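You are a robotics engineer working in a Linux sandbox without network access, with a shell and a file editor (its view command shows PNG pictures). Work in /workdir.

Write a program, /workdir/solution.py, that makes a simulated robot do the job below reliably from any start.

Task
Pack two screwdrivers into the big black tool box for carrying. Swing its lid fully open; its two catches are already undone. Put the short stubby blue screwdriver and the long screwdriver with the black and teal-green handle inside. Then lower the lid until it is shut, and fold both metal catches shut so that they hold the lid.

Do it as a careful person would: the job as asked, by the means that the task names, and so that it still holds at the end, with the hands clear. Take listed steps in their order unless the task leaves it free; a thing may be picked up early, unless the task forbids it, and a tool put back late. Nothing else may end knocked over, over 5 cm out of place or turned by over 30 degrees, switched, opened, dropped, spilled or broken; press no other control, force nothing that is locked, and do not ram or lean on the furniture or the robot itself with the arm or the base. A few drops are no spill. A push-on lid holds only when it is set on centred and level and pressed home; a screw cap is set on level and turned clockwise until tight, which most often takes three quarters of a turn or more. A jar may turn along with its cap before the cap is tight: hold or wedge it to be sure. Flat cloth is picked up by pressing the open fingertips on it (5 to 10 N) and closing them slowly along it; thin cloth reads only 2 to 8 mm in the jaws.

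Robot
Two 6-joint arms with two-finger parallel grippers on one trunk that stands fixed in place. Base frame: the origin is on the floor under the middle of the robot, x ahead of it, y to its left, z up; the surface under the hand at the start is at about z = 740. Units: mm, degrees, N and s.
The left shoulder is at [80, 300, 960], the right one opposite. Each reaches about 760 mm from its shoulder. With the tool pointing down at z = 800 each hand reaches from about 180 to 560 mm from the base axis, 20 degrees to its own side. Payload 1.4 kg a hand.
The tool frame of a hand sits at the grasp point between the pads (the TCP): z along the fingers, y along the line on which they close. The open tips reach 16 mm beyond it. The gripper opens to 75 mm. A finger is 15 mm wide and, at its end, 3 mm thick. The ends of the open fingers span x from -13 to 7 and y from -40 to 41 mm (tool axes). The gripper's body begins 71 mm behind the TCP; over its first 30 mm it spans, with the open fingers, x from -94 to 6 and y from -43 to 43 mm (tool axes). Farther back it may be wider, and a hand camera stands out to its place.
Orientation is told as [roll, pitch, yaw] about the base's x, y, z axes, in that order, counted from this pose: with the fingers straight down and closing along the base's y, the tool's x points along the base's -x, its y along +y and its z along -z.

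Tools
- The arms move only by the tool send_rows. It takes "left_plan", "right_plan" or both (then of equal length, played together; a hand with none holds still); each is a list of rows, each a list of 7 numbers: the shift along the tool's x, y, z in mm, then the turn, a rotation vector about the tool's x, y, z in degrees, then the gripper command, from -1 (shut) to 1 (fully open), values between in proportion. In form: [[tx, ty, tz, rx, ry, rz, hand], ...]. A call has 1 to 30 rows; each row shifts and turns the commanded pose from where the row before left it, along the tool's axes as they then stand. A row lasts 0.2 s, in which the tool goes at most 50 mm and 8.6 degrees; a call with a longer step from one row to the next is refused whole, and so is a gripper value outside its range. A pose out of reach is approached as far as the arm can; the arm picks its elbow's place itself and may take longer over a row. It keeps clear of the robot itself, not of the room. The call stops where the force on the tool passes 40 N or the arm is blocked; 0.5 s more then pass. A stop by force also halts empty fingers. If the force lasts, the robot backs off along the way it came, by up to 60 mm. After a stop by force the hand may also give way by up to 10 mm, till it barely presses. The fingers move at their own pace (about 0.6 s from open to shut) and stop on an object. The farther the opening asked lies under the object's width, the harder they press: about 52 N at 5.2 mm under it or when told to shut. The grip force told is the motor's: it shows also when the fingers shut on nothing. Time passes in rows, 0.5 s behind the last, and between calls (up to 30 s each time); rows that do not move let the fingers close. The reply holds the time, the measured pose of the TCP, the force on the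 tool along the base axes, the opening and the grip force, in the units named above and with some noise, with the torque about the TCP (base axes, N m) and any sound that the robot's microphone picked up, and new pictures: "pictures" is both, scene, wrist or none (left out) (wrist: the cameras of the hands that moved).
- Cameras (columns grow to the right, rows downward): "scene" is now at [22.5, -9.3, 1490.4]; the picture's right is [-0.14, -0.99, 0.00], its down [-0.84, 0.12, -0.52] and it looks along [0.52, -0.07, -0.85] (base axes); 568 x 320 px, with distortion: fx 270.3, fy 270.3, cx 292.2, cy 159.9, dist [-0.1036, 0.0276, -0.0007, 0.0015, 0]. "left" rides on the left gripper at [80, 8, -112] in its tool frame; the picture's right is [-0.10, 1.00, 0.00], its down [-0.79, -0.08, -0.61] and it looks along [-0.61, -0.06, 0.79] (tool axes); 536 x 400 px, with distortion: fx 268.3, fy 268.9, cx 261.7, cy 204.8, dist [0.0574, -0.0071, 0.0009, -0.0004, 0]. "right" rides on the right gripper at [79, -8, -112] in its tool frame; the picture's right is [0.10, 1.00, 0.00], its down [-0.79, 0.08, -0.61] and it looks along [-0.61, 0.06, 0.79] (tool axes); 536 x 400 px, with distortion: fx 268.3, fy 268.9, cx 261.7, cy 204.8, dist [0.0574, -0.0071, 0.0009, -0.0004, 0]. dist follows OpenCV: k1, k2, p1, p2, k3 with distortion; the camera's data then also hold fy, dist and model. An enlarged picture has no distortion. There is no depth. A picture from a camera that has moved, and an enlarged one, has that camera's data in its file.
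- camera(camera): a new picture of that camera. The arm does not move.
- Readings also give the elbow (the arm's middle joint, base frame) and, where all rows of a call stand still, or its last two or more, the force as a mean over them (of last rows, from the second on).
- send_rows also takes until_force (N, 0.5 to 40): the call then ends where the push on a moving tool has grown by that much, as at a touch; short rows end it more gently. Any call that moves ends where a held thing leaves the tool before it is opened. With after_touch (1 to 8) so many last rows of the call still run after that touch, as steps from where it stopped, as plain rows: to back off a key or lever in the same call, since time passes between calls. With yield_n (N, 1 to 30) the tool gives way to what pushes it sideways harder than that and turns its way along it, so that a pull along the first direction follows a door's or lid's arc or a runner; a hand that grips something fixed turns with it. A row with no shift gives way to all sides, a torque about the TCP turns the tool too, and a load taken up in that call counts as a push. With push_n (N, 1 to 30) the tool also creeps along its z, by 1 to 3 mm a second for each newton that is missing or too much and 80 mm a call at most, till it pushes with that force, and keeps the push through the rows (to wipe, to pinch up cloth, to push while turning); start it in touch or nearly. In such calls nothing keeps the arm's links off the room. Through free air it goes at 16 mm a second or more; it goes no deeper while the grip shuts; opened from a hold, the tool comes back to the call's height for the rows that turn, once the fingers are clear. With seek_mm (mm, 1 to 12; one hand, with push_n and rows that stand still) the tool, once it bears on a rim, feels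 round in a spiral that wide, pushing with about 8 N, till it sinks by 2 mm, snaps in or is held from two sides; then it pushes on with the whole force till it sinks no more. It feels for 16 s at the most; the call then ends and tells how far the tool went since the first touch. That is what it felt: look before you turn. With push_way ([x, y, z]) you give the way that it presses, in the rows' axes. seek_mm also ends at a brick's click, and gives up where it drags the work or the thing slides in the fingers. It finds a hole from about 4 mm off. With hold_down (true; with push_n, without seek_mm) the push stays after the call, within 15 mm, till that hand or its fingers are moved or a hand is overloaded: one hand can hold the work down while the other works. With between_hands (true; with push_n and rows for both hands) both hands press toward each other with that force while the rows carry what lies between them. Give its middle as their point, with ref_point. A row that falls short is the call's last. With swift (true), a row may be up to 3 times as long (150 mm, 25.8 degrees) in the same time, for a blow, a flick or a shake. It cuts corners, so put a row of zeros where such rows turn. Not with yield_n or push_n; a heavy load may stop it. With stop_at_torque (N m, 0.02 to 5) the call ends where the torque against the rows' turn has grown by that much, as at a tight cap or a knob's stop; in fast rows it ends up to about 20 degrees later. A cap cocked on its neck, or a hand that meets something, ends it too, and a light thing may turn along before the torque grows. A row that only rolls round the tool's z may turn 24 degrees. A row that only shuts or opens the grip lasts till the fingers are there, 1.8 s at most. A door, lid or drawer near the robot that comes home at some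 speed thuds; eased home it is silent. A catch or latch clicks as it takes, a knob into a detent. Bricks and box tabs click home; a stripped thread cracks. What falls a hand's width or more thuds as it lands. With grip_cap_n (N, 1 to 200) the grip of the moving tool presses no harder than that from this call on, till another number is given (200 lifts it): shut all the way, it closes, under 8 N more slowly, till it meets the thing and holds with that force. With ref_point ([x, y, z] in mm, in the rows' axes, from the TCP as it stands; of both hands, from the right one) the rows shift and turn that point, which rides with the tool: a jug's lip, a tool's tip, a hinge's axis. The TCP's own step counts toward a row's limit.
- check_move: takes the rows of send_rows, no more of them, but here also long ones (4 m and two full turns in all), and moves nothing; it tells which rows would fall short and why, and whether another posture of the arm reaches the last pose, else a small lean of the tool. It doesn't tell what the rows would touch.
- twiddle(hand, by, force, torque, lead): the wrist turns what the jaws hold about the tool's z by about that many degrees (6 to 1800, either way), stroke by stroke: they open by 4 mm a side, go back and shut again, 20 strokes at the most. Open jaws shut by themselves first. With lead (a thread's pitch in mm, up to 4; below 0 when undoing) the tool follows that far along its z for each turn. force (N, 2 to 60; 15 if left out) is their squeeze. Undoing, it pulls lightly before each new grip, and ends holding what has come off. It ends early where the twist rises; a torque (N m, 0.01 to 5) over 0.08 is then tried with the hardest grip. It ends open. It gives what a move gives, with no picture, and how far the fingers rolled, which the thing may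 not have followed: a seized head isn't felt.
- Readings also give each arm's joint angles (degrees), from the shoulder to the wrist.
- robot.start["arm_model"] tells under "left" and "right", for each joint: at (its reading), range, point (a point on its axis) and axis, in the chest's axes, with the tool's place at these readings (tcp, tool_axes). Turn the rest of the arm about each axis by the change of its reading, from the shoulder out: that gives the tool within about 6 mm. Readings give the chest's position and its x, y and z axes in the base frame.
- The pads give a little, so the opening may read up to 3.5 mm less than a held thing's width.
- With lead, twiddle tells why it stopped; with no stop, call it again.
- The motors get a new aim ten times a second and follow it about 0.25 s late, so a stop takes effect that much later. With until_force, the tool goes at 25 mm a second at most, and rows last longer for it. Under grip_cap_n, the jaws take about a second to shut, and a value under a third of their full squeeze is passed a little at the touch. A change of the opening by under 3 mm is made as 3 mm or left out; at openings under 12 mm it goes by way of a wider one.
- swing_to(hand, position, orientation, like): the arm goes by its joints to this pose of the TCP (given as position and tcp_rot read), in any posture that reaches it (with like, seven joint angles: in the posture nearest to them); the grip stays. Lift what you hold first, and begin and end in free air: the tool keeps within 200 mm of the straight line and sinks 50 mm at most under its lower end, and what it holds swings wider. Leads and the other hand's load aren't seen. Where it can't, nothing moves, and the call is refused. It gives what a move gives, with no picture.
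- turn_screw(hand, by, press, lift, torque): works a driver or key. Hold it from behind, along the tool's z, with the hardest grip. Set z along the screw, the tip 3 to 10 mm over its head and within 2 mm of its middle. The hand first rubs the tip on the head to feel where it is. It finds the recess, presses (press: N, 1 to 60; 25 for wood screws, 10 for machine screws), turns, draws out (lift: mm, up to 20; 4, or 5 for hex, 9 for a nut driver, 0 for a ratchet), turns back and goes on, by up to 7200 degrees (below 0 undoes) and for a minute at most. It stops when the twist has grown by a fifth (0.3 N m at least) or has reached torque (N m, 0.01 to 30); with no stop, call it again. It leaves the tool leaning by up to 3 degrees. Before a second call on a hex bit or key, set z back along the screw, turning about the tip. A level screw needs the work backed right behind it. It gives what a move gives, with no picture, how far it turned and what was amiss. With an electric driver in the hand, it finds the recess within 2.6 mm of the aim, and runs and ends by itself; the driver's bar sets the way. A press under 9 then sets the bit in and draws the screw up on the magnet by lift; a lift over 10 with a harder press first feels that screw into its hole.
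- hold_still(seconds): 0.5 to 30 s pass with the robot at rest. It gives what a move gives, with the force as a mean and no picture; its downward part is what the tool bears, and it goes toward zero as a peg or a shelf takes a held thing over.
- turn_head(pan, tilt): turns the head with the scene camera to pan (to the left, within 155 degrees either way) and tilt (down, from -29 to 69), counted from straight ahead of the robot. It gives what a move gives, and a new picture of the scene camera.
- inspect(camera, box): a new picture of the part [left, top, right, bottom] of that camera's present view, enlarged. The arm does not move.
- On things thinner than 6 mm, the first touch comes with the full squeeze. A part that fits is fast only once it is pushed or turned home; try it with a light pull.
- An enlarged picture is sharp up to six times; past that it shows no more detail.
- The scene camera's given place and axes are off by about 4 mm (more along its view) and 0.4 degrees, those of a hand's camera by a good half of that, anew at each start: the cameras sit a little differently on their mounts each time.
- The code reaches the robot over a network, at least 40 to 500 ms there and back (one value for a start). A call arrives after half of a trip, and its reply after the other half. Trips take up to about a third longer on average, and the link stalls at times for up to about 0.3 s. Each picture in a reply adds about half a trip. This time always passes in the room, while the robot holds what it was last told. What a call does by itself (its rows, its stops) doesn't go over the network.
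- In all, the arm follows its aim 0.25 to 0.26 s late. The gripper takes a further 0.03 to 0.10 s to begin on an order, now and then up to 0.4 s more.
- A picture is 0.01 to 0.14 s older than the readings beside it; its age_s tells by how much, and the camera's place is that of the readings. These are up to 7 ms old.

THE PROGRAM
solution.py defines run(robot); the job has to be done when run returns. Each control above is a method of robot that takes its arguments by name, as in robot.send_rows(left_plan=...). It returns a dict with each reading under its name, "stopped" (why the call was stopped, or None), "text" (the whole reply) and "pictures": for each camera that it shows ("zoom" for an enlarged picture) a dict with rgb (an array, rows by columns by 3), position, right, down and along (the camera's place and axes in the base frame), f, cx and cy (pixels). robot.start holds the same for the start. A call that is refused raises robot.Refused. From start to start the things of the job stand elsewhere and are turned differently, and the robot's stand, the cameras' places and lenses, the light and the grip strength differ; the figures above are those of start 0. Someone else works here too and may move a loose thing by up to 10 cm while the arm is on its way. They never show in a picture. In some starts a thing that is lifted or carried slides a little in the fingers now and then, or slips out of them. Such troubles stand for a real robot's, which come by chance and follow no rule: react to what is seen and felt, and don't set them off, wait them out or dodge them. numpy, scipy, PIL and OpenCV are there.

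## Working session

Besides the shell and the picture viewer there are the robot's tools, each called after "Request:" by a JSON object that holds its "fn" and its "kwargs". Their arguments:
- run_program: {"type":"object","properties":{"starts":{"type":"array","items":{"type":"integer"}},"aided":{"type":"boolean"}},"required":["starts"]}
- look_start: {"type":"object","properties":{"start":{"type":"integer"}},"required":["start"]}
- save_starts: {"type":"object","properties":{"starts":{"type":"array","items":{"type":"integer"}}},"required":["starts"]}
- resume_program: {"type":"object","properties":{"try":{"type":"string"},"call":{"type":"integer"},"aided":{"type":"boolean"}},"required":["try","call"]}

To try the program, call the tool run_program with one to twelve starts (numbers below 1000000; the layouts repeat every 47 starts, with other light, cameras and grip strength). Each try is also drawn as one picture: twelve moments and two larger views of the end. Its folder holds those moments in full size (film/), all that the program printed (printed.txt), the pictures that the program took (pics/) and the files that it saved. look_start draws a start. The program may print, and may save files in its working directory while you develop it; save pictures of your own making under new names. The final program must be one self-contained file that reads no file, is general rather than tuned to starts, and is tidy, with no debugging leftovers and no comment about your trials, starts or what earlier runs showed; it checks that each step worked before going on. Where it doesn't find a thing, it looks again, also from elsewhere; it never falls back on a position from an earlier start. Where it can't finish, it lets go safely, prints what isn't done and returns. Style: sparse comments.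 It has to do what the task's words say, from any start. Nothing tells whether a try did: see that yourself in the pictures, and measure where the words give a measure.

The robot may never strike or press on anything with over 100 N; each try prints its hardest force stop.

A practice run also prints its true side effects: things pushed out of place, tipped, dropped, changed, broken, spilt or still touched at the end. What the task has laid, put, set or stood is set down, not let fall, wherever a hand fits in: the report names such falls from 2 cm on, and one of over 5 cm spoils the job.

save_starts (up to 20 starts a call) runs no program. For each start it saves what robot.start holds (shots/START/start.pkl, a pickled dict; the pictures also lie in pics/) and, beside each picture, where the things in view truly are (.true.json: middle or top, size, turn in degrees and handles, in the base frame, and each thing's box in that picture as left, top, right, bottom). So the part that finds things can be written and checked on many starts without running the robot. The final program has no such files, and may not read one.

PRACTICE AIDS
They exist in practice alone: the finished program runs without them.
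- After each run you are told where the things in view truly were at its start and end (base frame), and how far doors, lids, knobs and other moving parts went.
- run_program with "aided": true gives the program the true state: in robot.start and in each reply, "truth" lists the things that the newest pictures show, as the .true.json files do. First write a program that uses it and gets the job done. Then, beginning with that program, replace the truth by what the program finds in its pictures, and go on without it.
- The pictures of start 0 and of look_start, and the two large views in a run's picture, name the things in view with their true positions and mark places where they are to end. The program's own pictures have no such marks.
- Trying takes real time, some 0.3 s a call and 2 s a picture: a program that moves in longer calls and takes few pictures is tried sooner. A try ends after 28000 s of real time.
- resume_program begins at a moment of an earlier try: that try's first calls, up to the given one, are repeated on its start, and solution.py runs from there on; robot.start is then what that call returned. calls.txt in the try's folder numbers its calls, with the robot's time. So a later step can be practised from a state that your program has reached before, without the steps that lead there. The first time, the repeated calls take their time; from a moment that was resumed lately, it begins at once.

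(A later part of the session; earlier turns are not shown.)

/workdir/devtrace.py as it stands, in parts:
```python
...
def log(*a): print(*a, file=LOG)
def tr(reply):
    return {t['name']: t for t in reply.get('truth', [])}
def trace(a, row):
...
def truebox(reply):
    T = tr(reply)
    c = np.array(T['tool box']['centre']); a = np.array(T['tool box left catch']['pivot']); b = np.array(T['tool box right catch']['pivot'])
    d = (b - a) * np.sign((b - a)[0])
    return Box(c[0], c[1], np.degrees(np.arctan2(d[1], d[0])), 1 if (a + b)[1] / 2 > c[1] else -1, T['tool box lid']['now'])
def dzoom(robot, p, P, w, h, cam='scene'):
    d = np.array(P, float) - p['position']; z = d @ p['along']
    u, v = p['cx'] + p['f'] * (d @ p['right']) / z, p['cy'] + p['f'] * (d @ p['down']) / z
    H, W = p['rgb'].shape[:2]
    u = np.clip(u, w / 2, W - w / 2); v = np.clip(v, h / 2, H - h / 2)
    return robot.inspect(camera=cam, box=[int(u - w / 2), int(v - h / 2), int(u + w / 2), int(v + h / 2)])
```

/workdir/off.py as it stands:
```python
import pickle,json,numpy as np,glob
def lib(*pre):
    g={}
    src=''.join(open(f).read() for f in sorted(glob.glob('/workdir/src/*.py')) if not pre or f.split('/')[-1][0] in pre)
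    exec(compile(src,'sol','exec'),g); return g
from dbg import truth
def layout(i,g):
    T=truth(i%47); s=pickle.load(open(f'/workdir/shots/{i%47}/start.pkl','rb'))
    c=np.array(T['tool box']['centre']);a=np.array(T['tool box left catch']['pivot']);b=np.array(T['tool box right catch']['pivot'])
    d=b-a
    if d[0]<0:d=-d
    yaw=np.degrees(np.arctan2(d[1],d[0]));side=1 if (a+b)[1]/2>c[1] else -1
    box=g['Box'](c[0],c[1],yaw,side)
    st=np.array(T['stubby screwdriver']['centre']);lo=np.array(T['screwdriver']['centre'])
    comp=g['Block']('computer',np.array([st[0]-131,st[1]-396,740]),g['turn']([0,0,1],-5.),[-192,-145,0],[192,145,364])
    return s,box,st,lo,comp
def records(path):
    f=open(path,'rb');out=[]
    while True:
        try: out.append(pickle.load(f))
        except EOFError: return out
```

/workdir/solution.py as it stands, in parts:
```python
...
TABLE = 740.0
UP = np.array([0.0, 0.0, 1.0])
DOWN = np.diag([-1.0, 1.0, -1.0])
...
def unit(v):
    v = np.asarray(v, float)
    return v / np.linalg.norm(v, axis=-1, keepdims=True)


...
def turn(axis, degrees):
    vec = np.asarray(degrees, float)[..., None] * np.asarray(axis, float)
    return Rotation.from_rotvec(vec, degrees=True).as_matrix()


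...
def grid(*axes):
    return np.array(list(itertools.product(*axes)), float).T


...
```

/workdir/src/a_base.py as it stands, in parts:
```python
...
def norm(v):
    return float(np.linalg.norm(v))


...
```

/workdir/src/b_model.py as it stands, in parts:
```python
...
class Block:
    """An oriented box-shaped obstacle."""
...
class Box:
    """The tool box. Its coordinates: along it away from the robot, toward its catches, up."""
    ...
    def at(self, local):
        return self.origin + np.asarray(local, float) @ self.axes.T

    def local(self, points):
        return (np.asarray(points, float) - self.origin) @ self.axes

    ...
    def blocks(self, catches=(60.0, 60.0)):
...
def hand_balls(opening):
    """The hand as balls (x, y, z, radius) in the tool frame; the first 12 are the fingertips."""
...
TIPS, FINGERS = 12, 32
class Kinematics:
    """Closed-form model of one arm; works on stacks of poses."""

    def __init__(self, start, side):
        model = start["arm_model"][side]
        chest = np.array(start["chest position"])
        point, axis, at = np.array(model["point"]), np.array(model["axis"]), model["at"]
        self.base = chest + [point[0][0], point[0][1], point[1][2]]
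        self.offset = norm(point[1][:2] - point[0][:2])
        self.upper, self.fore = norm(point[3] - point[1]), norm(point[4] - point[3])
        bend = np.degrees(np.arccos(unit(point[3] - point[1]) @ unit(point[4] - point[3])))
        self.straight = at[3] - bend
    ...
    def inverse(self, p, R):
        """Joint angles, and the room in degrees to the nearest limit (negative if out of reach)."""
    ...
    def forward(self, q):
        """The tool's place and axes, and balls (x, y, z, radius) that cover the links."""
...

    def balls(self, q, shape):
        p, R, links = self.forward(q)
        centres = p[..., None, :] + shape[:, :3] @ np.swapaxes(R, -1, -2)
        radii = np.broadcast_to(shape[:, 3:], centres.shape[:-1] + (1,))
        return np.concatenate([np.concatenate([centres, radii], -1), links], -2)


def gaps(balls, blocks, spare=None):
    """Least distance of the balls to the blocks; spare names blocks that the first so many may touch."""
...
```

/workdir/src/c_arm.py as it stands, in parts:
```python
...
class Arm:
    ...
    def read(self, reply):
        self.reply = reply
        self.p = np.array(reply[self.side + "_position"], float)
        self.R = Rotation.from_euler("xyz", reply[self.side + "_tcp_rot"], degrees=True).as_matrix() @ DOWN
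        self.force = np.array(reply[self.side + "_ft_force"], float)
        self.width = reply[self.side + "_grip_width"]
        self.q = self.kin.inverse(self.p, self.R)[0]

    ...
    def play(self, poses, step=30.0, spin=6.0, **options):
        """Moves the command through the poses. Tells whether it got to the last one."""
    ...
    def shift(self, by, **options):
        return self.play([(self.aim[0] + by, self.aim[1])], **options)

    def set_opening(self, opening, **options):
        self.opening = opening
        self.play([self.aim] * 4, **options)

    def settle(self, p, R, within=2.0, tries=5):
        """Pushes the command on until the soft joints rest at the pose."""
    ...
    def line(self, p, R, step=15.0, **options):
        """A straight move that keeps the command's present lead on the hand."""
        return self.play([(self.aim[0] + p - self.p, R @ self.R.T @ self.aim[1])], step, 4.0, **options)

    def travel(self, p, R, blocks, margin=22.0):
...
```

```bash
cd /workdir; python3 - <<'E'
s=open('src/b_model.py').read()
s=s.replace('''    def balls(self, q, shape):''','''    def loaded(self, q, point, force):
        """The command that makes the soft joints, standing at q, press with this force at a tool point."""
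        p, R, _ = self.forward(q + np.r_[np.zeros((1, 6)), 0.01 * np.eye(6)])
        places = (p + R @ point) / 1000
        torque = (places[1:] - places[0]) @ force / np.radians(0.01)
        aim = np.clip(q + np.degrees(torque / self.STIFFNESS), self.low + [1, 1, 5, 1, 1, 1], self.high - 1)
        return self.forward(aim)[:2]

    def balls(self, q, shape):''')
s=s.replace('''works on stacks of poses."""
''','''works on stacks of poses."""
    STIFFNESS = np.array([80.0, 80.0, 80.0, 40.0, 15.0, 15.0])
''')
open('src/b_model.py','w').write(s)
s=open('src/c_arm.py').read()
s+='''
def play_together(arms, poses):
    """Moves both commands at once, each to one pose. Tells whether they got there."""
    rows = [arm.rows([pose], 12.0, 3.0) for arm, pose in zip(arms, poses)]
    plans = {}
    for arm, mine in zip(arms, rows):
        rest = [[0.0] * 6 + mine[-1][0][6:]] * (max(map(len, rows)) - len(mine) + 1)
        plans[arm.side + "_plan"] = [r[0] for r in mine] + rest
    reply = arms[0].robot.send_rows(**plans, pictures="none")
    done = not reply["stopped"] and "out of reach" not in reply["text"]
    for arm, pose in zip(arms, poses):
        arm.read(reply)
        arm.heard = reply["text"]
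        trace(arm, (None, *pose))  # DEV
        arm.aim = pose if done else (arm.p, arm.R)
    return done

'''
open('src/c_arm.py','w').write(s)
E
cat > x.py <<'E'
TIP=np.array([-2,0,12.])
def run(robot):
    r=robot.turn_head(pan=0,tilt=52);pic=r['pictures']['scene']
    box=truebox(r);st=tr(r)['stubby screwdriver']['centre']
    for P,w,h in [([0,0,100],240,150),([-130,0,90],130,80),([110,0,140],130,80)]: dzoom(robot,pic,box.at(P),w,h)
    dzoom(robot,pic,np.array(st)+[-90,-40,0],170,100)
    comp=Block('computer',np.array([st[0]-131,st[1]-396,740]),turn([0,0,1],-5.),[-192,-145,0],[192,145,364])
    table=Block('table',np.zeros(3),np.eye(3),[200,-900,640],[1200,900,TABLE+65])
    arms={s:Arm(robot,s) for s in ('left','right')}
    A=arms['left' if box.side>0 else 'right'];B=arms['right' if box.side>0 else 'left']
    A.set_opening(0);B.set_opening(0)
    state=[60,60]
    for c,u0 in enumerate(Box.CATCHES):
        def choose(arm,sg,us,way,spare):
            K=arm.kin
            U,AZ,TI,RO=grid(us,range(-10,91,10),range(10,91,10),range(-90,91,30))
            R=turn(UP,box.yaw-sg*box.side*AZ)@turn([0,1,0],-TI)@DOWN@turn(UP,RO)
            room=np.full(len(AZ),1e3);gap=room.copy()
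            for f,h in way:
                p=box.at(np.c_[U,0*U+f,0*U+h])-R@TIP
                q,m=K.inverse(p,R);room=np.minimum(room,m)
                gap=np.minimum(gap,gaps(K.balls(q,hand_balls(0)),box.blocks(state)+[table,comp],spare))
            sc=np.minimum(room,15)+np.minimum(gap,20)+20*(R[:,:,2]@-box.front)*sg-0.3*abs(U-u0)+5*abs(R[:,2,0])
            sc[(room<0)|(gap<0)]-=100
            k=sc.argmax();log('catch',c,sg,U[k],AZ[k],TI[k],RO[k],room[k],gap[k])
            return U[k],R[k]
        way=[(175,92),(150,97),(140,115),(126,128),(111,132)]
        u,R=choose(A,1,[u0,u0-8],way+[(85,164),(85,185)],{f'catch{c}':999,'lid':TIPS,'body':TIPS,'lip':TIPS})
        ub,Rb=choose(B,-1,[u0,u0-20,u0-40,u0-60],[(-135,142),(-100,142),(-85,164),(-85,185)],{'lid':TIPS,'body':TIPS})
        for arm,P,RR in ((A,[u,85,185],R),(B,[ub,-85,185],Rb)):
            p=box.at(P)-RR@TIP
            arm.travel(p,RR,box.blocks(state)+[table,comp]);arm.settle(p,RR)
            for k in range(3):
                arm.shift(-UP*(25 if k==0 else 12),step=8)
                low=(arm.p+hand_balls(0)[:TIPS,:3]@arm.R.T)[:,2].min()-2
                log('TOUCH',arm.side,c,k,round(low,1))
            arm.play([(p,RR)])
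        P=[box.at([u,f,h])-R@TIP for f,h in way]
        A.travel(P[0],R,box.blocks(state)+[table,comp]);A.settle(P[0],R)
        robot.camera(camera=A.side)
        pb=box.at([ub,-125,142])-Rb@TIP
        B.travel(pb,Rb,box.blocks(state)+[table,comp]);B.settle(pb,Rb)
        B.line(pb+box.front*28,Rb,step=8)
        for p in P[1:]:
            A.play([(p,R)],step=8)
        A.settle(P[-1]+box.front*2,R,3,2)
        qa,qb=A.q,B.q;d=unit(B.p+B.R@TIP-A.p-A.R@TIP)
        log('tips',np.round(box.local(A.p+A.R@TIP)),np.round(box.local(B.p+B.R@TIP)))
        for F in range(3,31,3):
            log('F',F)
            ok=play_together([A,B],[A.kin.loaded(qa,TIP,d*F),B.kin.loaded(qb,TIP,-d*F)])
            if 'click' in A.heard or not ok: break
        log('RESULT',c,F,ok,'click' in A.heard)
        log('tips',np.round(box.local(A.p+A.R@TIP)),np.round(box.local(B.p+B.R@TIP)))
        play_together([A,B],[A.kin.loaded(qa,TIP,d*0),B.kin.loaded(qb,TIP,-d*0)])
        play_together([A,B],[(A.aim[0]+box.front*35,A.aim[1]),(B.aim[0]-box.front*35,B.aim[1])])
        robot.camera(camera=A.side)
        box=truebox(robot.camera(camera='scene'));state[c]=0
E
cat src/[abc]*.py devtrace.py x.py > solution.py
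```

```text
(no output)
```

Request:
{"fn": "run_program", "kwargs": {"starts": [0], "aided": true}}

```text
start 0: the program ran to its end; ended at 106 s after 81 calls; force stops 0; side effects: none; picture: runs/011_start0/film.png
truly, at the start (base frame, mm): tool box lid middle [629.0, 75.0, 896.0], turned to -0.0 degrees (shut 0.0, open 105.0); stubby screwdriver middle [660.0, -140.0, 755.0], turned 90.0 degrees; tool box middle [629.0, 80.0, 801.0], turned 0.0 degrees; screwdriver middle [526.0, -227.0, 756.0], turned 94.0 degrees; tool box left catch middle [519.0, -47.0, 835.0], turned to 60.0 degrees (shut 0.0, open 60.0); tool box right catch middle [739.0, -47.0, 835.0], turned to 60.0 degrees (shut 0.0, open 60.0); dusting brush middle [455.0, 320.0, 748.0], turned -178.0 degrees; washer bag middle [498.0, -310.0, 748.0]; washer middle [490.0, -275.0, 741.0], turned 90.0 degrees; sponge middle [420.0, 420.0, 756.0]; washer middle [501.0, -287.0, 741.0], turned 90.0 degrees; warranty leaflet middle [435.0, -151.0, 740.0], its own corners [[481.0, -213.0, 740.0], [478.0, -88.0, 740.0], [388.0, -90.0, 740.0], [391.0, -215.0, 741.0]], 100% lying open; fan connector middle [552.0, -335.0, 743.0], turned 173.0 degrees; fan lead middle [583.0, -272.0, 742.0]; computer middle [529.0, -536.0, 922.0], turned 85.0 degrees; case fan rotor middle [642.0, -307.0, 753.0], turned to -0.0 degrees (shut 0.0, open 360.0)
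truly, at the end (base frame, mm): tool box lid middle [631.0, 75.0, 896.0], turned to -0.0 degrees (shut 0.0, open 105.0); stubby screwdriver middle [660.0, -140.0, 755.0], turned 90.0 degrees; tool box middle [630.0, 80.0, 801.0], turned 0.0 degrees; screwdriver middle [526.0, -227.0, 756.0], turned 94.0 degrees; tool box left catch middle [521.0, -30.0, 854.0], turned to 0.0 degrees (shut 0.0, open 60.0); tool box right catch middle [741.0, -29.0, 854.0], turned to 0.0 degrees (shut 0.0, open 60.0); block battery middle [825.0, -149.0, 753.0], turned 90.0 degrees; hard drive middle [862.0, 267.0, 753.0], turned 92.0 degrees; drive dock middle [656.0, 350.0, 773.0], turned 90.0 degrees; fan tester middle [825.0, -198.0, 758.0], turned 90.0 degrees; chip tray middle [900.0, -85.0, 743.0], turned 98.0 degrees; hard drive middle [862.0, 404.0, 753.0], turned 87.0 degrees; case fan rotor middle [642.0, -307.0, 753.0], turned to -0.0 degrees (shut 0.0, open 360.0); case fan middle [642.0, -307.0, 752.0], turned 118.0 degrees; fan lead middle [583.0, -272.0, 742.0]; warranty leaflet middle [435.0, -151.0, 740.0], its own corners [[481.0, -213.0, 740.0], [478.0, -88.0, 740.0], [388.0, -90.0, 740.0], [391.0, -215.0, 741.0]], 100% lying open
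truly, parts that move: tool box lid turns from 0 (shut) to 105 (open) degrees: -0 at the start, -0 to -0 on the way, -0 at the end; tool box left catch turns from 0 (shut) to 60 (open) degrees: 60 at the start, -0 to 60 on the way, 0 at the end; tool box right catch turns from 0 (shut) to 60 (open) degrees: 60 at the start, 0 to 60 on the way, 0 at the end; case fan rotor turns from 0 (shut) to 360 (open) degrees: -0 at the start, -0 to -0 on the way, -0 at the end
```

```bash
cd /workdir; d=$(ls -d runs/* | tail -1); grep -A2 -E "^F" $d/log.txt | cut -c1-260;  grep -E "^(TOUCH|RES|tips|catch)" $d/log.txt
```

```text
F 3
  r t43.6 p[518 -45 877] lag[  3.2 -11.2  -3.9] [-1.6  0.4 -1.4] F[ 4.6 -1.6 -0.1] w0.0 q[ 19  47  69  43  46 -61] box [629.0, 80.0] 0.0 -0.0 4.1 60.0 
  l t43.6 p[519 196 878] lag[ 0.9 11.6 -3.4] [1.7 0.2 0.9] F[-0.7  3.4 -0.2] w0.0 q[ -1  47  68  65 -50  88] box [629.0, 80.0] 0.0 -0.0 4.1 60.0 
F 6
  r t44.9 p[513 -44 877] lag[  3.5 -21.9  -9. ] [-3.3  1.2 -2.6] F[-4.9 -6.1 -1.5] w0.0 q[ 19  47  69  44  46 -62] box [629.0, 80.0] 0.0 -0.0 3.9 60.0 
  l t44.9 p[518 194 878] lag[ 2.2 22.5 -6.6] [3.3 0.4 1.9] F[-9.3  3.5 -1.1] w0.0 q[ -1  47  68  65 -50  88] box [629.0, 80.0] 0.0 -0.0 3.9 60.0 
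F 9
  r t46.0 p[512 -43 877] lag[  7.2 -32.1 -13.2] [-4.8  1.4 -3.9] F[ 2.4 -6.3  0.6] w0.0 q[ 19  47  69  45  46 -62] box [629.0, 80.0] 0.0 -0.0 3.7 60.0 
  l t46.0 p[519 194 879] lag[ 5.6 33.4 -8.3] [ 4.9 -0.   2.7] F[0.8 8.1 0.1] w0.0 q[ -1  47  68  65 -50  88] box [629.0, 80.0] 0.0 -0.0 3.7 60.0 
F 12
  r t47.2 p[509 -42 876] lag[ 10.2 -42.3 -18.4] [-6.8  1.7 -5.2] F[ 0.9 -8.6 -1.5] w0.0 q[ 20  47  69  45  46 -62] box [629.0, 80.0] 0.0 -0.0 3.6 60.0 
  l t47.2 p[516 192 876] lag[  5.9  43.6 -14.2] [6.5 0.3 3.4] F[-9.3  9.1 -1.1] w0.0 q[ -1  47  68  65 -50  88] box [629.0, 80.0] 0.0 -0.0 3.6 60.0 
F 15
  r t48.4 p[504 -41 876] lag[ 10.8 -52.4 -23.7] [-8.8  2.6 -6.4] F[ -5.4 -12.6  -1.4] w0.0 q[ 20  46  69  46  46 -62] box [629.0, 80.0] 0.0 -0.0 3.5 60.0 
  l t48.4 p[516 191 878] lag[  9.   53.9 -16. ] [8.3 0.3 4.4] F[-1.5 13.1 -0.6] w0.0 q[ -1  47  68  65 -50  88] box [629.0, 80.0] 0.0 -0.0 3.5 60.0 
F 18
  r t49.6 p[503 -40 876] lag[ 16.2 -62.2 -28.3] [-10.4   2.6  -7.8] F[ -0.4 -14.2   0.3] w0.0 q[ 20  47  69  46  46 -62] box [629.0, 80.0] 0.0 -0.0 3.3 60.0 
  l t49.6 p[516 190 878] lag[ 12.5  64.1 -19.3] [10.  -0.2  5.4] F[ 2.6 15.5  0.1] w0.0 q[ -1  47  68  65 -50  88] box [629.0, 80.0] 0.0 -0.0 3.3 60.0 
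F 21
  r t50.8 p[500 -39 874] lag[ 20.1 -71.5 -34.1] [-12.6   2.8  -9.3] F[  3.1 -16.3  -0.1] w0.0 q[ 20  47  69  47  45 -62] box [629.0, 80.0] 0.0 -0.0 3.2 60.0 
  l t50.8 p[516 189 877] lag[ 15.2  74.4 -24.2] [11.7 -0.1  6.3] F[-3.4 16.9 -1.5] w0.0 q[ -2  47  68  65 -50  88] box [629.0, 80.0] 0.0 -0.0 3.2 60.0 
F 24
  r t52.0 p[496 -35 875] lag[ 22.4 -77.9 -38.3] [-14.    3.2 -10.3] F[  4.5 -17.    0.1] w0.0 q[ 21  46  69  47  45 -61] box [629.0, 79.0] 0.0 -0.0 -0.0 60.0  heard: click
  l t52.0 p[513 187 877] lag[ 16.8  83.6 -27.5] [13.4 -0.1  6.8] F[-4.5 19.1 -0.5] w0.0 q[ -2  47  68  66 -50  88] box [629.0, 79.0] 0.0 -0.0 -0.0 60.0  heard: click
--
F 3
  r t98.1 p[733 -44 876] lag[  8.4 -20.1  -2.3] [-0.7  0.1 -2.8] F[-0.9 -3.2  0. ] w0.0 q[ 17  68  54  -8  31 -73] box [631.0, 80.0] 0.0 -0.0 0.0 3.6 
  l t98.1 p[729 193 866] lag[ 4.3 19.9 -6.2] [1.3 0.3 2.9] F[-4.7  2.5 -0.5] w0.0 q[  0  70  44   7 -45  22] box [631.0, 80.0] 0.0 -0.0 0.0 3.6 
F 6
  r t99.3 p[730 -41 872] lag[ 15.6 -38.5  -8.4] [-1.8  0.7 -5.8] F[ 2.  -5.5 -0.5] w0.0 q[ 17  68  54  -7  30 -73] box [631.0, 80.0] 0.0 -0.0 0.0 3.3 
  l t99.3 p[729 192 866] lag[10.7 38.3 -8.8] [ 2.2 -0.   5.4] F[ 5.7  5.6 -0.8] w0.0 q[  0  70  44   7 -45  22] box [631.0, 80.0] 0.0 -0.0 0.0 3.3 
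F 9
  r t100.5 p[728 -39 870] lag[ 24.9 -57.4 -12.1] [-2.8  1.  -9. ] F[-3.1 -8.9  0.5] w0.0 q[ 18  68  54  -7  30 -72] box [631.0, 80.0] 0.0 -0.0 0.0 3.0 
  l t100.5 p[728 190 866] lag[ 16.8  56.1 -10.8] [ 3.  -0.1  8. ] F[-4.2  7.4 -0.9] w0.0 q[  0  70  44   7 -45  22] box [631.0, 80.0] 0.0 -0.0 0.0 3.0 
F 12
  r t101.7 p[727 -37 869] lag[ 34.6 -75.3 -15.2] [ -3.6   1.2 -11.8] F[ 1.6 -9.5 -0.2] w0.0 q[ 18  68  54  -7  30 -72] box [631.0, 80.0] 0.0 -0.0 0.0 2.9 
  l t101.7 p[728 188 867] lag[ 24.3  73.7 -12.4] [ 4.  -0.4 10.5] F[ 1.5 10.5 -1.2] w0.0 q[  0  70  44   7 -45  22] box [631.0, 80.0] 0.0 -0.0 0.0 2.9 
F 15
  r t103.4 p[730 -46 867] lag[  50.6 -104.   -18.9] [ -5.1   1.1 -16.5] F[ 0.1 -1.2  0. ] w0.0 q[ 17  68  54  -6  28 -72] box [630.0, 80.0] 0.0 -0.0 0.0 0.0 stopped in row 3 (right hand): the arm was blocked (hand on something outside); the commanded pose is n
  l t103.4 p[732 194 864] lag[ 36.   99.3 -16.9] [ 6.4 -0.9 14.9] F[ 1.4  1.  -0.3] w0.0 q[  0  70  44   7 -43  23] box [630.0, 80.0] 0.0 -0.0 0.0 0.0 stopped in row 3 (right hand): the arm was blocked (hand on something outside); the commanded pose is now the
catch 0 1 -110.0 90.0 50.0 0.0 21.489320636049214 21.046520950972763
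catch 0 -1 -110.0 90.0 50.0 0.0 15.536593594118813 21.5156841547744
TOUCH right 0 0 911.5
TOUCH right 0 1 910.9
TOUCH right 0 2 910.3
TOUCH left 0 0 909.7
TOUCH left 0 1 908.7
TOUCH left 0 2 908.5
tips [-109.  116.  131.] [-110. -105.  132.]
RESULT 0 24 True True
tips [-133.  105.  129.] [-116.  -96.  131.]
catch 1 1 110.0 50.0 70.0 -60.0 17.82565532256986 7.142203747733902
catch 1 -1 110.0 50.0 70.0 0.0 13.709709515463697 12.276631874305682
TOUCH right 1 0 914.6
TOUCH right 1 1 914.2
TOUCH right 1 2 913.5
TOUCH left 1 0 917.2
TOUCH left 1 1 916.5
TOUCH left 1 2 915.6
tips [111. 114. 133.] [ 109. -106.  128.]
RESULT 1 15 False True
tips [108. 115. 124.] [ 111. -106.  122.]
```

```bash
cd /workdir; grep blocked runs/011_start0/log.txt | head -1 | cut -c150-; cat > stiff.py <<'E'
from off import *
import sys
g=lib('a','b');globals().update(g)
TIP=np.array([-2,0,12.])
D=[]
for run in sys.argv[1:]:
  s=layout(int(run.split('start')[1]),g)[0]
  for side,cp,cR,r in records(run+'/data.pkl'):
    K=Kinematics(s,side)
    p=np.array(r[side+'_position']);R=Rotation.from_euler('xyz',r[side+'_tcp_rot'],degrees=True).as_matrix()@DOWN
    if norm(p-cp)<35 or r['stopped'] or 'out of reach' in r['text']: continue
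    q,_=K.inverse(p,R);qc,_=K.inverse(cp,cR)
    P,RR,_=K.forward(q+np.r_[np.zeros((1,6)),np.eye(6)*0.01]);P=P+RR@TIP
    J=(P[1:]-P[0])/1000/np.radians(0.01)
    D.append((np.radians(qc-q),J,np.array(r[side+'_ft_force']),side,np.array(r[side+'_moment'])))
def res(k,show=False):
    k=np.r_[80,k];out=[]
    for dq,J,F,side,M in D:
        A=J/k[:,None];f=np.linalg.lstsq(A,dq,rcond=None)[0];e=np.degrees(A@f-dq);out+=list(e)
        if show: print(side,np.round(np.degrees(dq),1),np.round(f,1),F,np.round(e,1))
    return np.r_[out,0.3*np.log(k/[80,80,80,40,15,15])]
k=least_squares(res,[80,80,40,15,15]).x;print(k);res(k,True)
E
python3 stiff.py runs/011_start0
```

```text
0.0 0.0 stopped in row 3 (right hand): the arm was blocked (hand on something outside); the commanded pose is now the measured one heard: click stops so far: 1 stopped in row 3 (right hand): the arm was blocked (hand on something outside); the commanded pose is now the measured one
[95.30613564 81.26703965  9.53222114 12.76599857 17.34948666]
right [ 0.1  2.2  2.   3.1 -3.5 -0.1] [ 0.9  0.7 -7.8] [5.3 2.  6.6] [-0.1  0.3 -0.3  0.   0.1  0.1]
left [-0.1  2.3  2.2  0.9  6.   0.1] [  0.6   0.3 -10.2] [ 6.1  1.9 10.7] [ 0.3  0.5 -0.3  0.  -0.1 -0.2]
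right [ 2.5 -0.2 -0.5 -2.6  4.3  0.2] [-0.4  7.1  0.1] [ 2.4 -6.3  0.6] [-0.1  0.   0.1  0.   0.1 -0.2]
right [ 3.2 -0.2 -0.7 -3.3  6.   0.2] [-0.8  9.4  0.5] [ 0.9 -8.6 -1.5] [ 0.  -0.1  0.1 -0.  -0.  -0.1]
left [-3.6 -0.1 -0.3 -0.4 -6.5 -0.3] [  0.1 -10.1  -0. ] [-9.3  9.1 -1.1] [ 0.3  0.1  0.3  0.  -0.1  0.3]
right [ 3.8 -0.2 -0.8 -4.8  7.6  0.2] [-0.6 12.1  0.6] [ -5.4 -12.6  -1.4] [ 0.1 -0.1  0.   0.  -0.1 -0.2]
left [-4.4 -0.1  0.  -0.7 -8.3  0. ] [  0.2 -13.   -0.5] [-1.5 13.1 -0.6] [ 0.2  0.2 -0.   0.  -0.1 -0. ]
right [ 4.7 -0.4 -0.9 -5.4  9.2  0.3] [-1.1 14.3  0.7] [ -0.4 -14.2   0.3] [ 0.1 -0.1 -0.   0.  -0.  -0.2]
left [ -5.2   0.1  -0.3  -0.3 -10.    0.1] [ -0.1 -15.5  -0.4] [ 2.6 15.5  0.1] [ 0.2 -0.   0.3 -0.  -0.1 -0.1]
right [ 5.3 -0.4 -1.1 -6.1 11.2  0.1] [-1.7 16.6  1.3] [  3.1 -16.3  -0.1] [ 0.3 -0.2 -0.   0.  -0.2  0.1]
left [ -6.1   0.   -0.4  -0.3 -11.6   0.3] [ -0.2 -17.9  -0.2] [-3.4 16.9 -1.5] [ 0.3 -0.   0.4 -0.1 -0.1 -0.3]
right [ 5.8 -0.4 -1.3 -6.9 12.4 -0.1] [-1.9 18.4  1.5] [  4.5 -17.    0.1] [ 0.3 -0.3  0.  -0.  -0.2  0.3]
left [ -6.9   0.   -0.3  -1.  -13.4  -0.1] [  0.1 -20.6  -0.4] [-4.5 19.1 -0.5] [ 0.2  0.   0.2 -0.  -0.1  0.1]
right [ 0.1  2.3  0.6  1.7 -0.1 -0.2] [ 6.7  4.3 -4.4] [-0.8 -0.3  4.5] [ 0.6 -0.5  0.2  0.1 -0.4  0.3]
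right [ 0.1  2.6  0.8  3.1 -0.2  0. ] [ 6.6  4.2 -5.1] [-0.5 -0.8  4.8] [ 0.5 -0.6  0.2  0.1 -0.4  0.2]
left [-0.2  1.8  0.8  5.3  0.7  0. ] [-0.6  0.1 -4.4] [ 9.6 -0.2  4.9] [ 0.2  0.   0.6 -0.2 -0.1 -0.1]
left [-0.1  2.4  1.3  5.4  0.7 -0. ] [ 0.5 -0.6 -5.2] [5.8 1.2 5.6] [-0.1 -0.3  0.3  0.   0.1 -0. ]
right [ 2.5 -0.1 -0.4 -0.8  3.6  0.1] [-0.6  4.9  0.2] [ 2.  -5.5 -0.5] [-0.  -0.   0.2 -0.   0.   0. ]
left [-2.6 -0.1 -0.6  0.2 -3.5 -0.7] [-0.9 -5.   0.6] [ 5.7  5.6 -0.8] [ 0.1 -0.1  0.6 -0.1 -0.1  0.2]
right [ 3.7 -0.1 -0.6 -1.2  5.7 -0. ] [-1.4  7.3  0.5] [-3.1 -8.9  0.5] [ 0.1 -0.2  0.3 -0.  -0.1  0.2]
left [-3.9  0.  -1.   0.4 -5.1 -0.8] [-0.9 -7.6  0.5] [-4.2  7.4 -0.9] [ 0.1 -0.2  1.  -0.2 -0.1  0. ]
right [ 4.9 -0.1 -0.7 -1.7  7.5 -0. ] [-1.2 10.   0.3] [ 1.6 -9.5 -0.2] [ 0.1 -0.2  0.3 -0.  -0.1  0.2]
left [-5.2 -0.1 -0.7  0.1 -6.6 -1.1] [ -0.6 -10.4   0.5] [ 1.5 10.5 -1.2] [ 0.1 -0.1  0.7 -0.1 -0.1  0.1]
```

```bash
cd /workdir; sed -i 's/80.0, 80.0, 80.0, 40.0, 15.0, 15.0/80.0, 80.0, 80.0, 10.0, 12.0, 12.0/' src/b_model.py; tail -12 runs/011_start0/calls.txt; cat > x.py <<'E'
TIP=np.array([-2,0,12.])
def run(robot):
    log(robot.start.keys())
    arms={s:Arm(robot,s) for s in ('left','right')}
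    A=arms['right'];B=arms['left'];A.opening=B.opening=0
    qa,qb=A.q,B.q;d=unit(B.p+B.R@TIP-A.p-A.R@TIP)
    for F in list(range(2,12,3))+list(range(12,30,1)):
        log('F',F)
        ok=play_together([A,B],[A.kin.loaded(qa,TIP,d*F),B.kin.loaded(qb,TIP,-d*F)])
        if not ok: break
    for k in range(3):
        mid=(A.p+B.p)/2
        r=robot.send_rows(left_plan=[[0,0,0,0,0,0,-1]]*30,right_plan=[[0,0,0,0,0,0,-1]]*30,push_n=25,between_hands=True,ref_point=list(A.R.T@(mid-A.p)))
        log(r['text'])
        r=robot.hold_still(seconds=0.5);log(r['left_ft_force'],r['right_ft_force'])
E
cat src/[abc]*.py devtrace.py x.py > solution.py
```

```text
70 94.9 s send_rows
71 95.9 s send_rows
72 96.9 s send_rows
73 98.1 s send_rows
74 99.3 s send_rows
75 100.5 s send_rows
76 101.7 s send_rows
77 103.4 s send_rows
78 104.4 s send_rows
79 105.8 s send_rows
80 105.9 s camera
81 106.0 s camera
```

Request:
{"fn": "resume_program", "kwargs": {"try": "runs/011_start0", "call": 72, "aided": true}}

```text
start 0: the program ran to its end; ended at 117 s after 12 calls; force stops 0; side effects: tool box is still touched; tool box lid is still touched; tool box right is still touched; picture: runs/012_start0/film.png
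truly, at the start (base frame, mm): tool box lid middle [629.0, 75.0, 896.0], turned to -0.0 degrees (shut 0.0, open 105.0); stubby screwdriver middle [660.0, -140.0, 755.0], turned 90.0 degrees; tool box middle [629.0, 80.0, 801.0], turned 0.0 degrees; screwdriver middle [526.0, -227.0, 756.0], turned 94.0 degrees; tool box left catch middle [519.0, -47.0, 835.0], turned to 60.0 degrees (shut 0.0, open 60.0); tool box right catch middle [739.0, -47.0, 835.0], turned to 60.0 degrees (shut 0.0, open 60.0); dusting brush middle [455.0, 320.0, 748.0], turned -178.0 degrees; washer bag middle [498.0, -310.0, 748.0]; washer middle [490.0, -275.0, 741.0], turned 90.0 degrees; sponge middle [420.0, 420.0, 756.0]; washer middle [501.0, -287.0, 741.0], turned 90.0 degrees; warranty leaflet middle [435.0, -151.0, 740.0], its own corners [[481.0, -213.0, 740.0], [478.0, -88.0, 740.0], [388.0, -90.0, 740.0], [391.0, -215.0, 741.0]], 100% lying open; fan connector middle [552.0, -335.0, 743.0], turned 173.0 degrees; fan lead middle [583.0, -272.0, 742.0]; computer middle [529.0, -536.0, 922.0], turned 85.0 degrees; case fan rotor middle [642.0, -307.0, 753.0], turned to -0.0 degrees (shut 0.0, open 360.0)
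truly, at the end (base frame, mm): tool box lid middle [650.0, 83.0, 896.0], turned to -0.0 degrees (shut 0.0, open 105.0); stubby screwdriver middle [660.0, -140.0, 755.0], turned 90.0 degrees; tool box middle [650.0, 88.0, 801.0], turned 0.0 degrees; screwdriver middle [526.0, -227.0, 756.0], turned 94.0 degrees; tool box left catch middle [540.0, -20.0, 854.0], turned to 0.0 degrees (shut 0.0, open 60.0); tool box right catch middle [760.0, -22.0, 854.0], turned to -0.0 degrees (shut 0.0, open 60.0); hard drive middle [862.0, 267.0, 753.0], turned 92.0 degrees; drive dock middle [656.0, 350.0, 773.0], turned 90.0 degrees; fan tester middle [825.0, -198.0, 758.0], turned 90.0 degrees; case fan rotor middle [642.0, -307.0, 753.0], turned to -0.0 degrees (shut 0.0, open 360.0); case fan middle [642.0, -307.0, 752.0], turned 118.0 degrees; spare mainboard middle [1090.0, 90.0, 803.0], turned 90.0 degrees; dusting brush middle [455.0, 320.0, 748.0], turned -178.0 degrees; socket plate middle [1095.0, 90.0, 792.0], turned to -0.0 degrees (shut 0.0, open 110.0); mainboard box middle [1090.0, 90.0, 762.0], turned 90.0 degrees; dock cord middle [574.0, 487.0, 746.0]
truly, parts that move: tool box lid turns from 0 (shut) to 105 (open) degrees: -0 at the start, -0 to -0 on the way, -0 at the end; tool box left catch turns from 0 (shut) to 60 (open) degrees: 60 at the start, -0 to 60 on the way, 0 at the end; tool box right catch turns from 0 (shut) to 60 (open) degrees: 60 at the start, -0 to 60 on the way, -0 at the end; case fan rotor turns from 0 (shut) to 360 (open) degrees: -0 at the start, -0 to -0 on the way, -0 at the end; speed dial turns from 0 (shut) to 270 (open) degrees: 0 at the start, 0 to 0 on the way, 0 at the end; socket plate turns from 0 (shut) to 110 (open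) degrees: -0 at the start, -0 to -0 on the way, -0 at the end
```

```bash
cd /workdir; d=$(ls -d runs/* | tail -1); grep -v -E "^(chest|head|left_elb|right_elb|.*_moment|.*grip_w|.*finger_f|.*joints allow)" $d/log.txt | cut -c1-330
```

```text
F 2
  r t98.1 p[732 -44 876] lag[  5.3 -13.8  -2.1] [-0.6  0.5 -2.1] F[-6.9 -3.9  1.2] w0.0 q[ 17  68  53  -8  30 -72] box [631.0, 80.0] 0.0 -0.0 0.0 3.6 
  l t98.1 p[732 193 873] lag[ 4.9 12.9  3.1] [ 0.8 -0.6  1.9] F[ 5.8  3.2 -0.6] w0.0 q[  0  70  43   7 -45  22] box [631.0, 80.0] 0.0 -0.0 0.0 3.6 
F 5
  r t99.5 p[731 -41 875] lag[ 14.2 -34.   -5.9] [-1.4  1.  -5.3] F[-1.4 -5.7  1.1] w0.0 q[ 17  68  53  -7  31 -72] box [631.0, 80.0] 0.0 -0.0 0.0 3.2 
  l t99.5 p[732 191 873] lag[11.1 32.3  0. ] [ 2.  -0.7  4.8] F[ 7.3  7.1 -1.4] w0.0 q[  0  70  44   6 -45  22] box [631.0, 80.0] 0.0 -0.0 0.0 3.2 
F 8
  r t100.9 p[730 -39 874] lag[ 23.5 -53.7  -9.8] [-2.5  1.4 -8.5] F[ 2.3 -8.  -0.2] w0.0 q[ 17  68  53  -7  31 -72] box [631.0, 80.0] 0.0 -0.0 0.0 2.9 
  l t100.9 p[730 190 871] lag[17.4 51.2 -4.5] [ 3.2 -0.6  7.7] F[-4.   7.7 -0.2] w0.0 q[  0  70  44   7 -45  22] box [631.0, 80.0] 0.0 -0.0 0.0 2.9 
F 11
  r t102.3 p[728 -36 873] lag[ 33.5 -71.8 -14.2] [ -3.4   1.6 -11.5] F[  0.  -11.    1.2] w0.0 q[ 18  68  54  -7  31 -72] box [631.0, 80.0] 0.0 -0.0 0.0 -0.0  heard: click
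  l t102.3 p[731 187 874] lag[25.9 69.2 -4.7] [ 4.4 -1.  10.6] F[-1.3 10.7 -1.8] w0.0 q[ -1  70  43   7 -45  22] box [631.0, 80.0] 0.0 -0.0 0.0 -0.0  heard: click
F 12
  r t103.3 p[728 -35 873] lag[ 37.4 -78.3 -15. ] [ -3.9   1.5 -12.5] F[ -5.3 -12.5   0.1] w0.0 q[ 18  68  54  -7  31 -72] box [631.0, 80.0] 0.0 -0.0 0.0 -0.0 
  l t103.3 p[730 187 874] lag[28.4 75.4 -6.1] [ 4.8 -1.4 11.5] F[-9.4 10.2 -1.3] w0.0 q[ -1  70  44   6 -45  22] box [631.0, 80.0] 0.0 -0.0 0.0 -0.0 
F 13
  r t104.8 p[730 -42 870] lag[ 43.9 -92.1 -19.1] [ -5.2   1.8 -15.5] F[-0.1 -0.8  0.9] w0.0 q[ 17  68  54  -7  29 -72] box [631.0, 80.0] 0.0 -0.0 0.0 0.0 stopped in row 2 (right hand): the arm was blocked (hand on something outside); the commanded pose is now the measured one stops so far: 1 stopped in row 2 (right hand): the ar
  l t104.8 p[734 194 871] lag[35.  89.4 -9.7] [ 6.7 -1.4 14.5] F[-0.8  1.4 -0.5] w0.0 q[  0  70  44   7 -43  23] box [631.0, 80.0] 0.0 -0.0 0.0 0.0 stopped in row 2 (right hand): the arm was blocked (hand on something outside); the commanded pose is now the measured one stops so far: 1 stopped in row 2 (right hand): the arm was 
time_s: 111.4
left_position: [754.9, 190.8, 872.3]
left_tcp_rot: [10.3, -66.4, -47.4]
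left_ft_force: [-10.5, 11.0, 1.3]
left_mean force: [-8.17, 9.57, 0.93]
left_joint angles: [3.1, 70.5, 0.0, 41.6, 5.0, 59.8, -18.9]
right_position: [761.1, -28.0, 881.9]
right_tcp_rot: [-65.6, -26.9, 120.2]
right_ft_force: [-9.6, -15.0, 3.1]
right_mean force: [-11.64, -13.66, 3.02]
right_joint angles: [19.7, 81.6, 0.0, 23.7, 7.8, 69.6, -69.4]
stops so far: 1
[-10.9, 11.8, 2.4] [-8.5, -15.0, 3.4]
time_s: 113.5
left_position: [757.3, 189.5, 872.6]
left_tcp_rot: [10.5, -66.2, -46.5]
left_ft_force: [-15.7, 13.1, 2.4]
left_mean force: [-13.26, 12.93, 1.38]
left_joint angles: [3.5, 70.9, 0.0, 40.6, 5.3, 61.4, -18.2]
right_position: [764.2, -26.8, 884.1]
right_tcp_rot: [-66.2, -26.4, 119.4]
right_ft_force: [0.8, -10.9, 3.1]
right_mean force: [-3.54, -12.9, 3.81]
right_joint angles: [20.0, 84.8, 0.0, 17.2, 10.5, 71.0, -69.2]
right hand out of reach, approached as far as the arm can: row 2 (row 2: the arm is stretched; short by 0.0 mm and 0.0 degrees)
stops so far: 1
[-11.0, 13.5, 1.3] [1.1, -10.9, 2.4]
time_s: 115.6
left_position: [759.0, 187.5, 872.4]
left_tcp_rot: [11.2, -66.0, -46.4]
left_ft_force: [-17.0, 14.2, 1.2]
left_joint angles: [3.9, 71.3, 0.0, 39.7, 5.7, 62.5, -18.1]
right_position: [764.7, -27.2, 883.5]
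right_tcp_rot: [-66.1, -26.2, 118.8]
right_ft_force: [-1.2, -11.7, 4.1]
right_joint angles: [20.2, 86.9, 0.0, 13.0, 12.6, 71.7, -69.1]
right hand out of reach, approached as far as the arm can: row 1 (row 1: the arm is stretched; short by 0.0 mm and 0.0 degrees)
stops so far: 1
[-9.5, 13.5, 0.6] [0.5, -12.5, 1.6]
```

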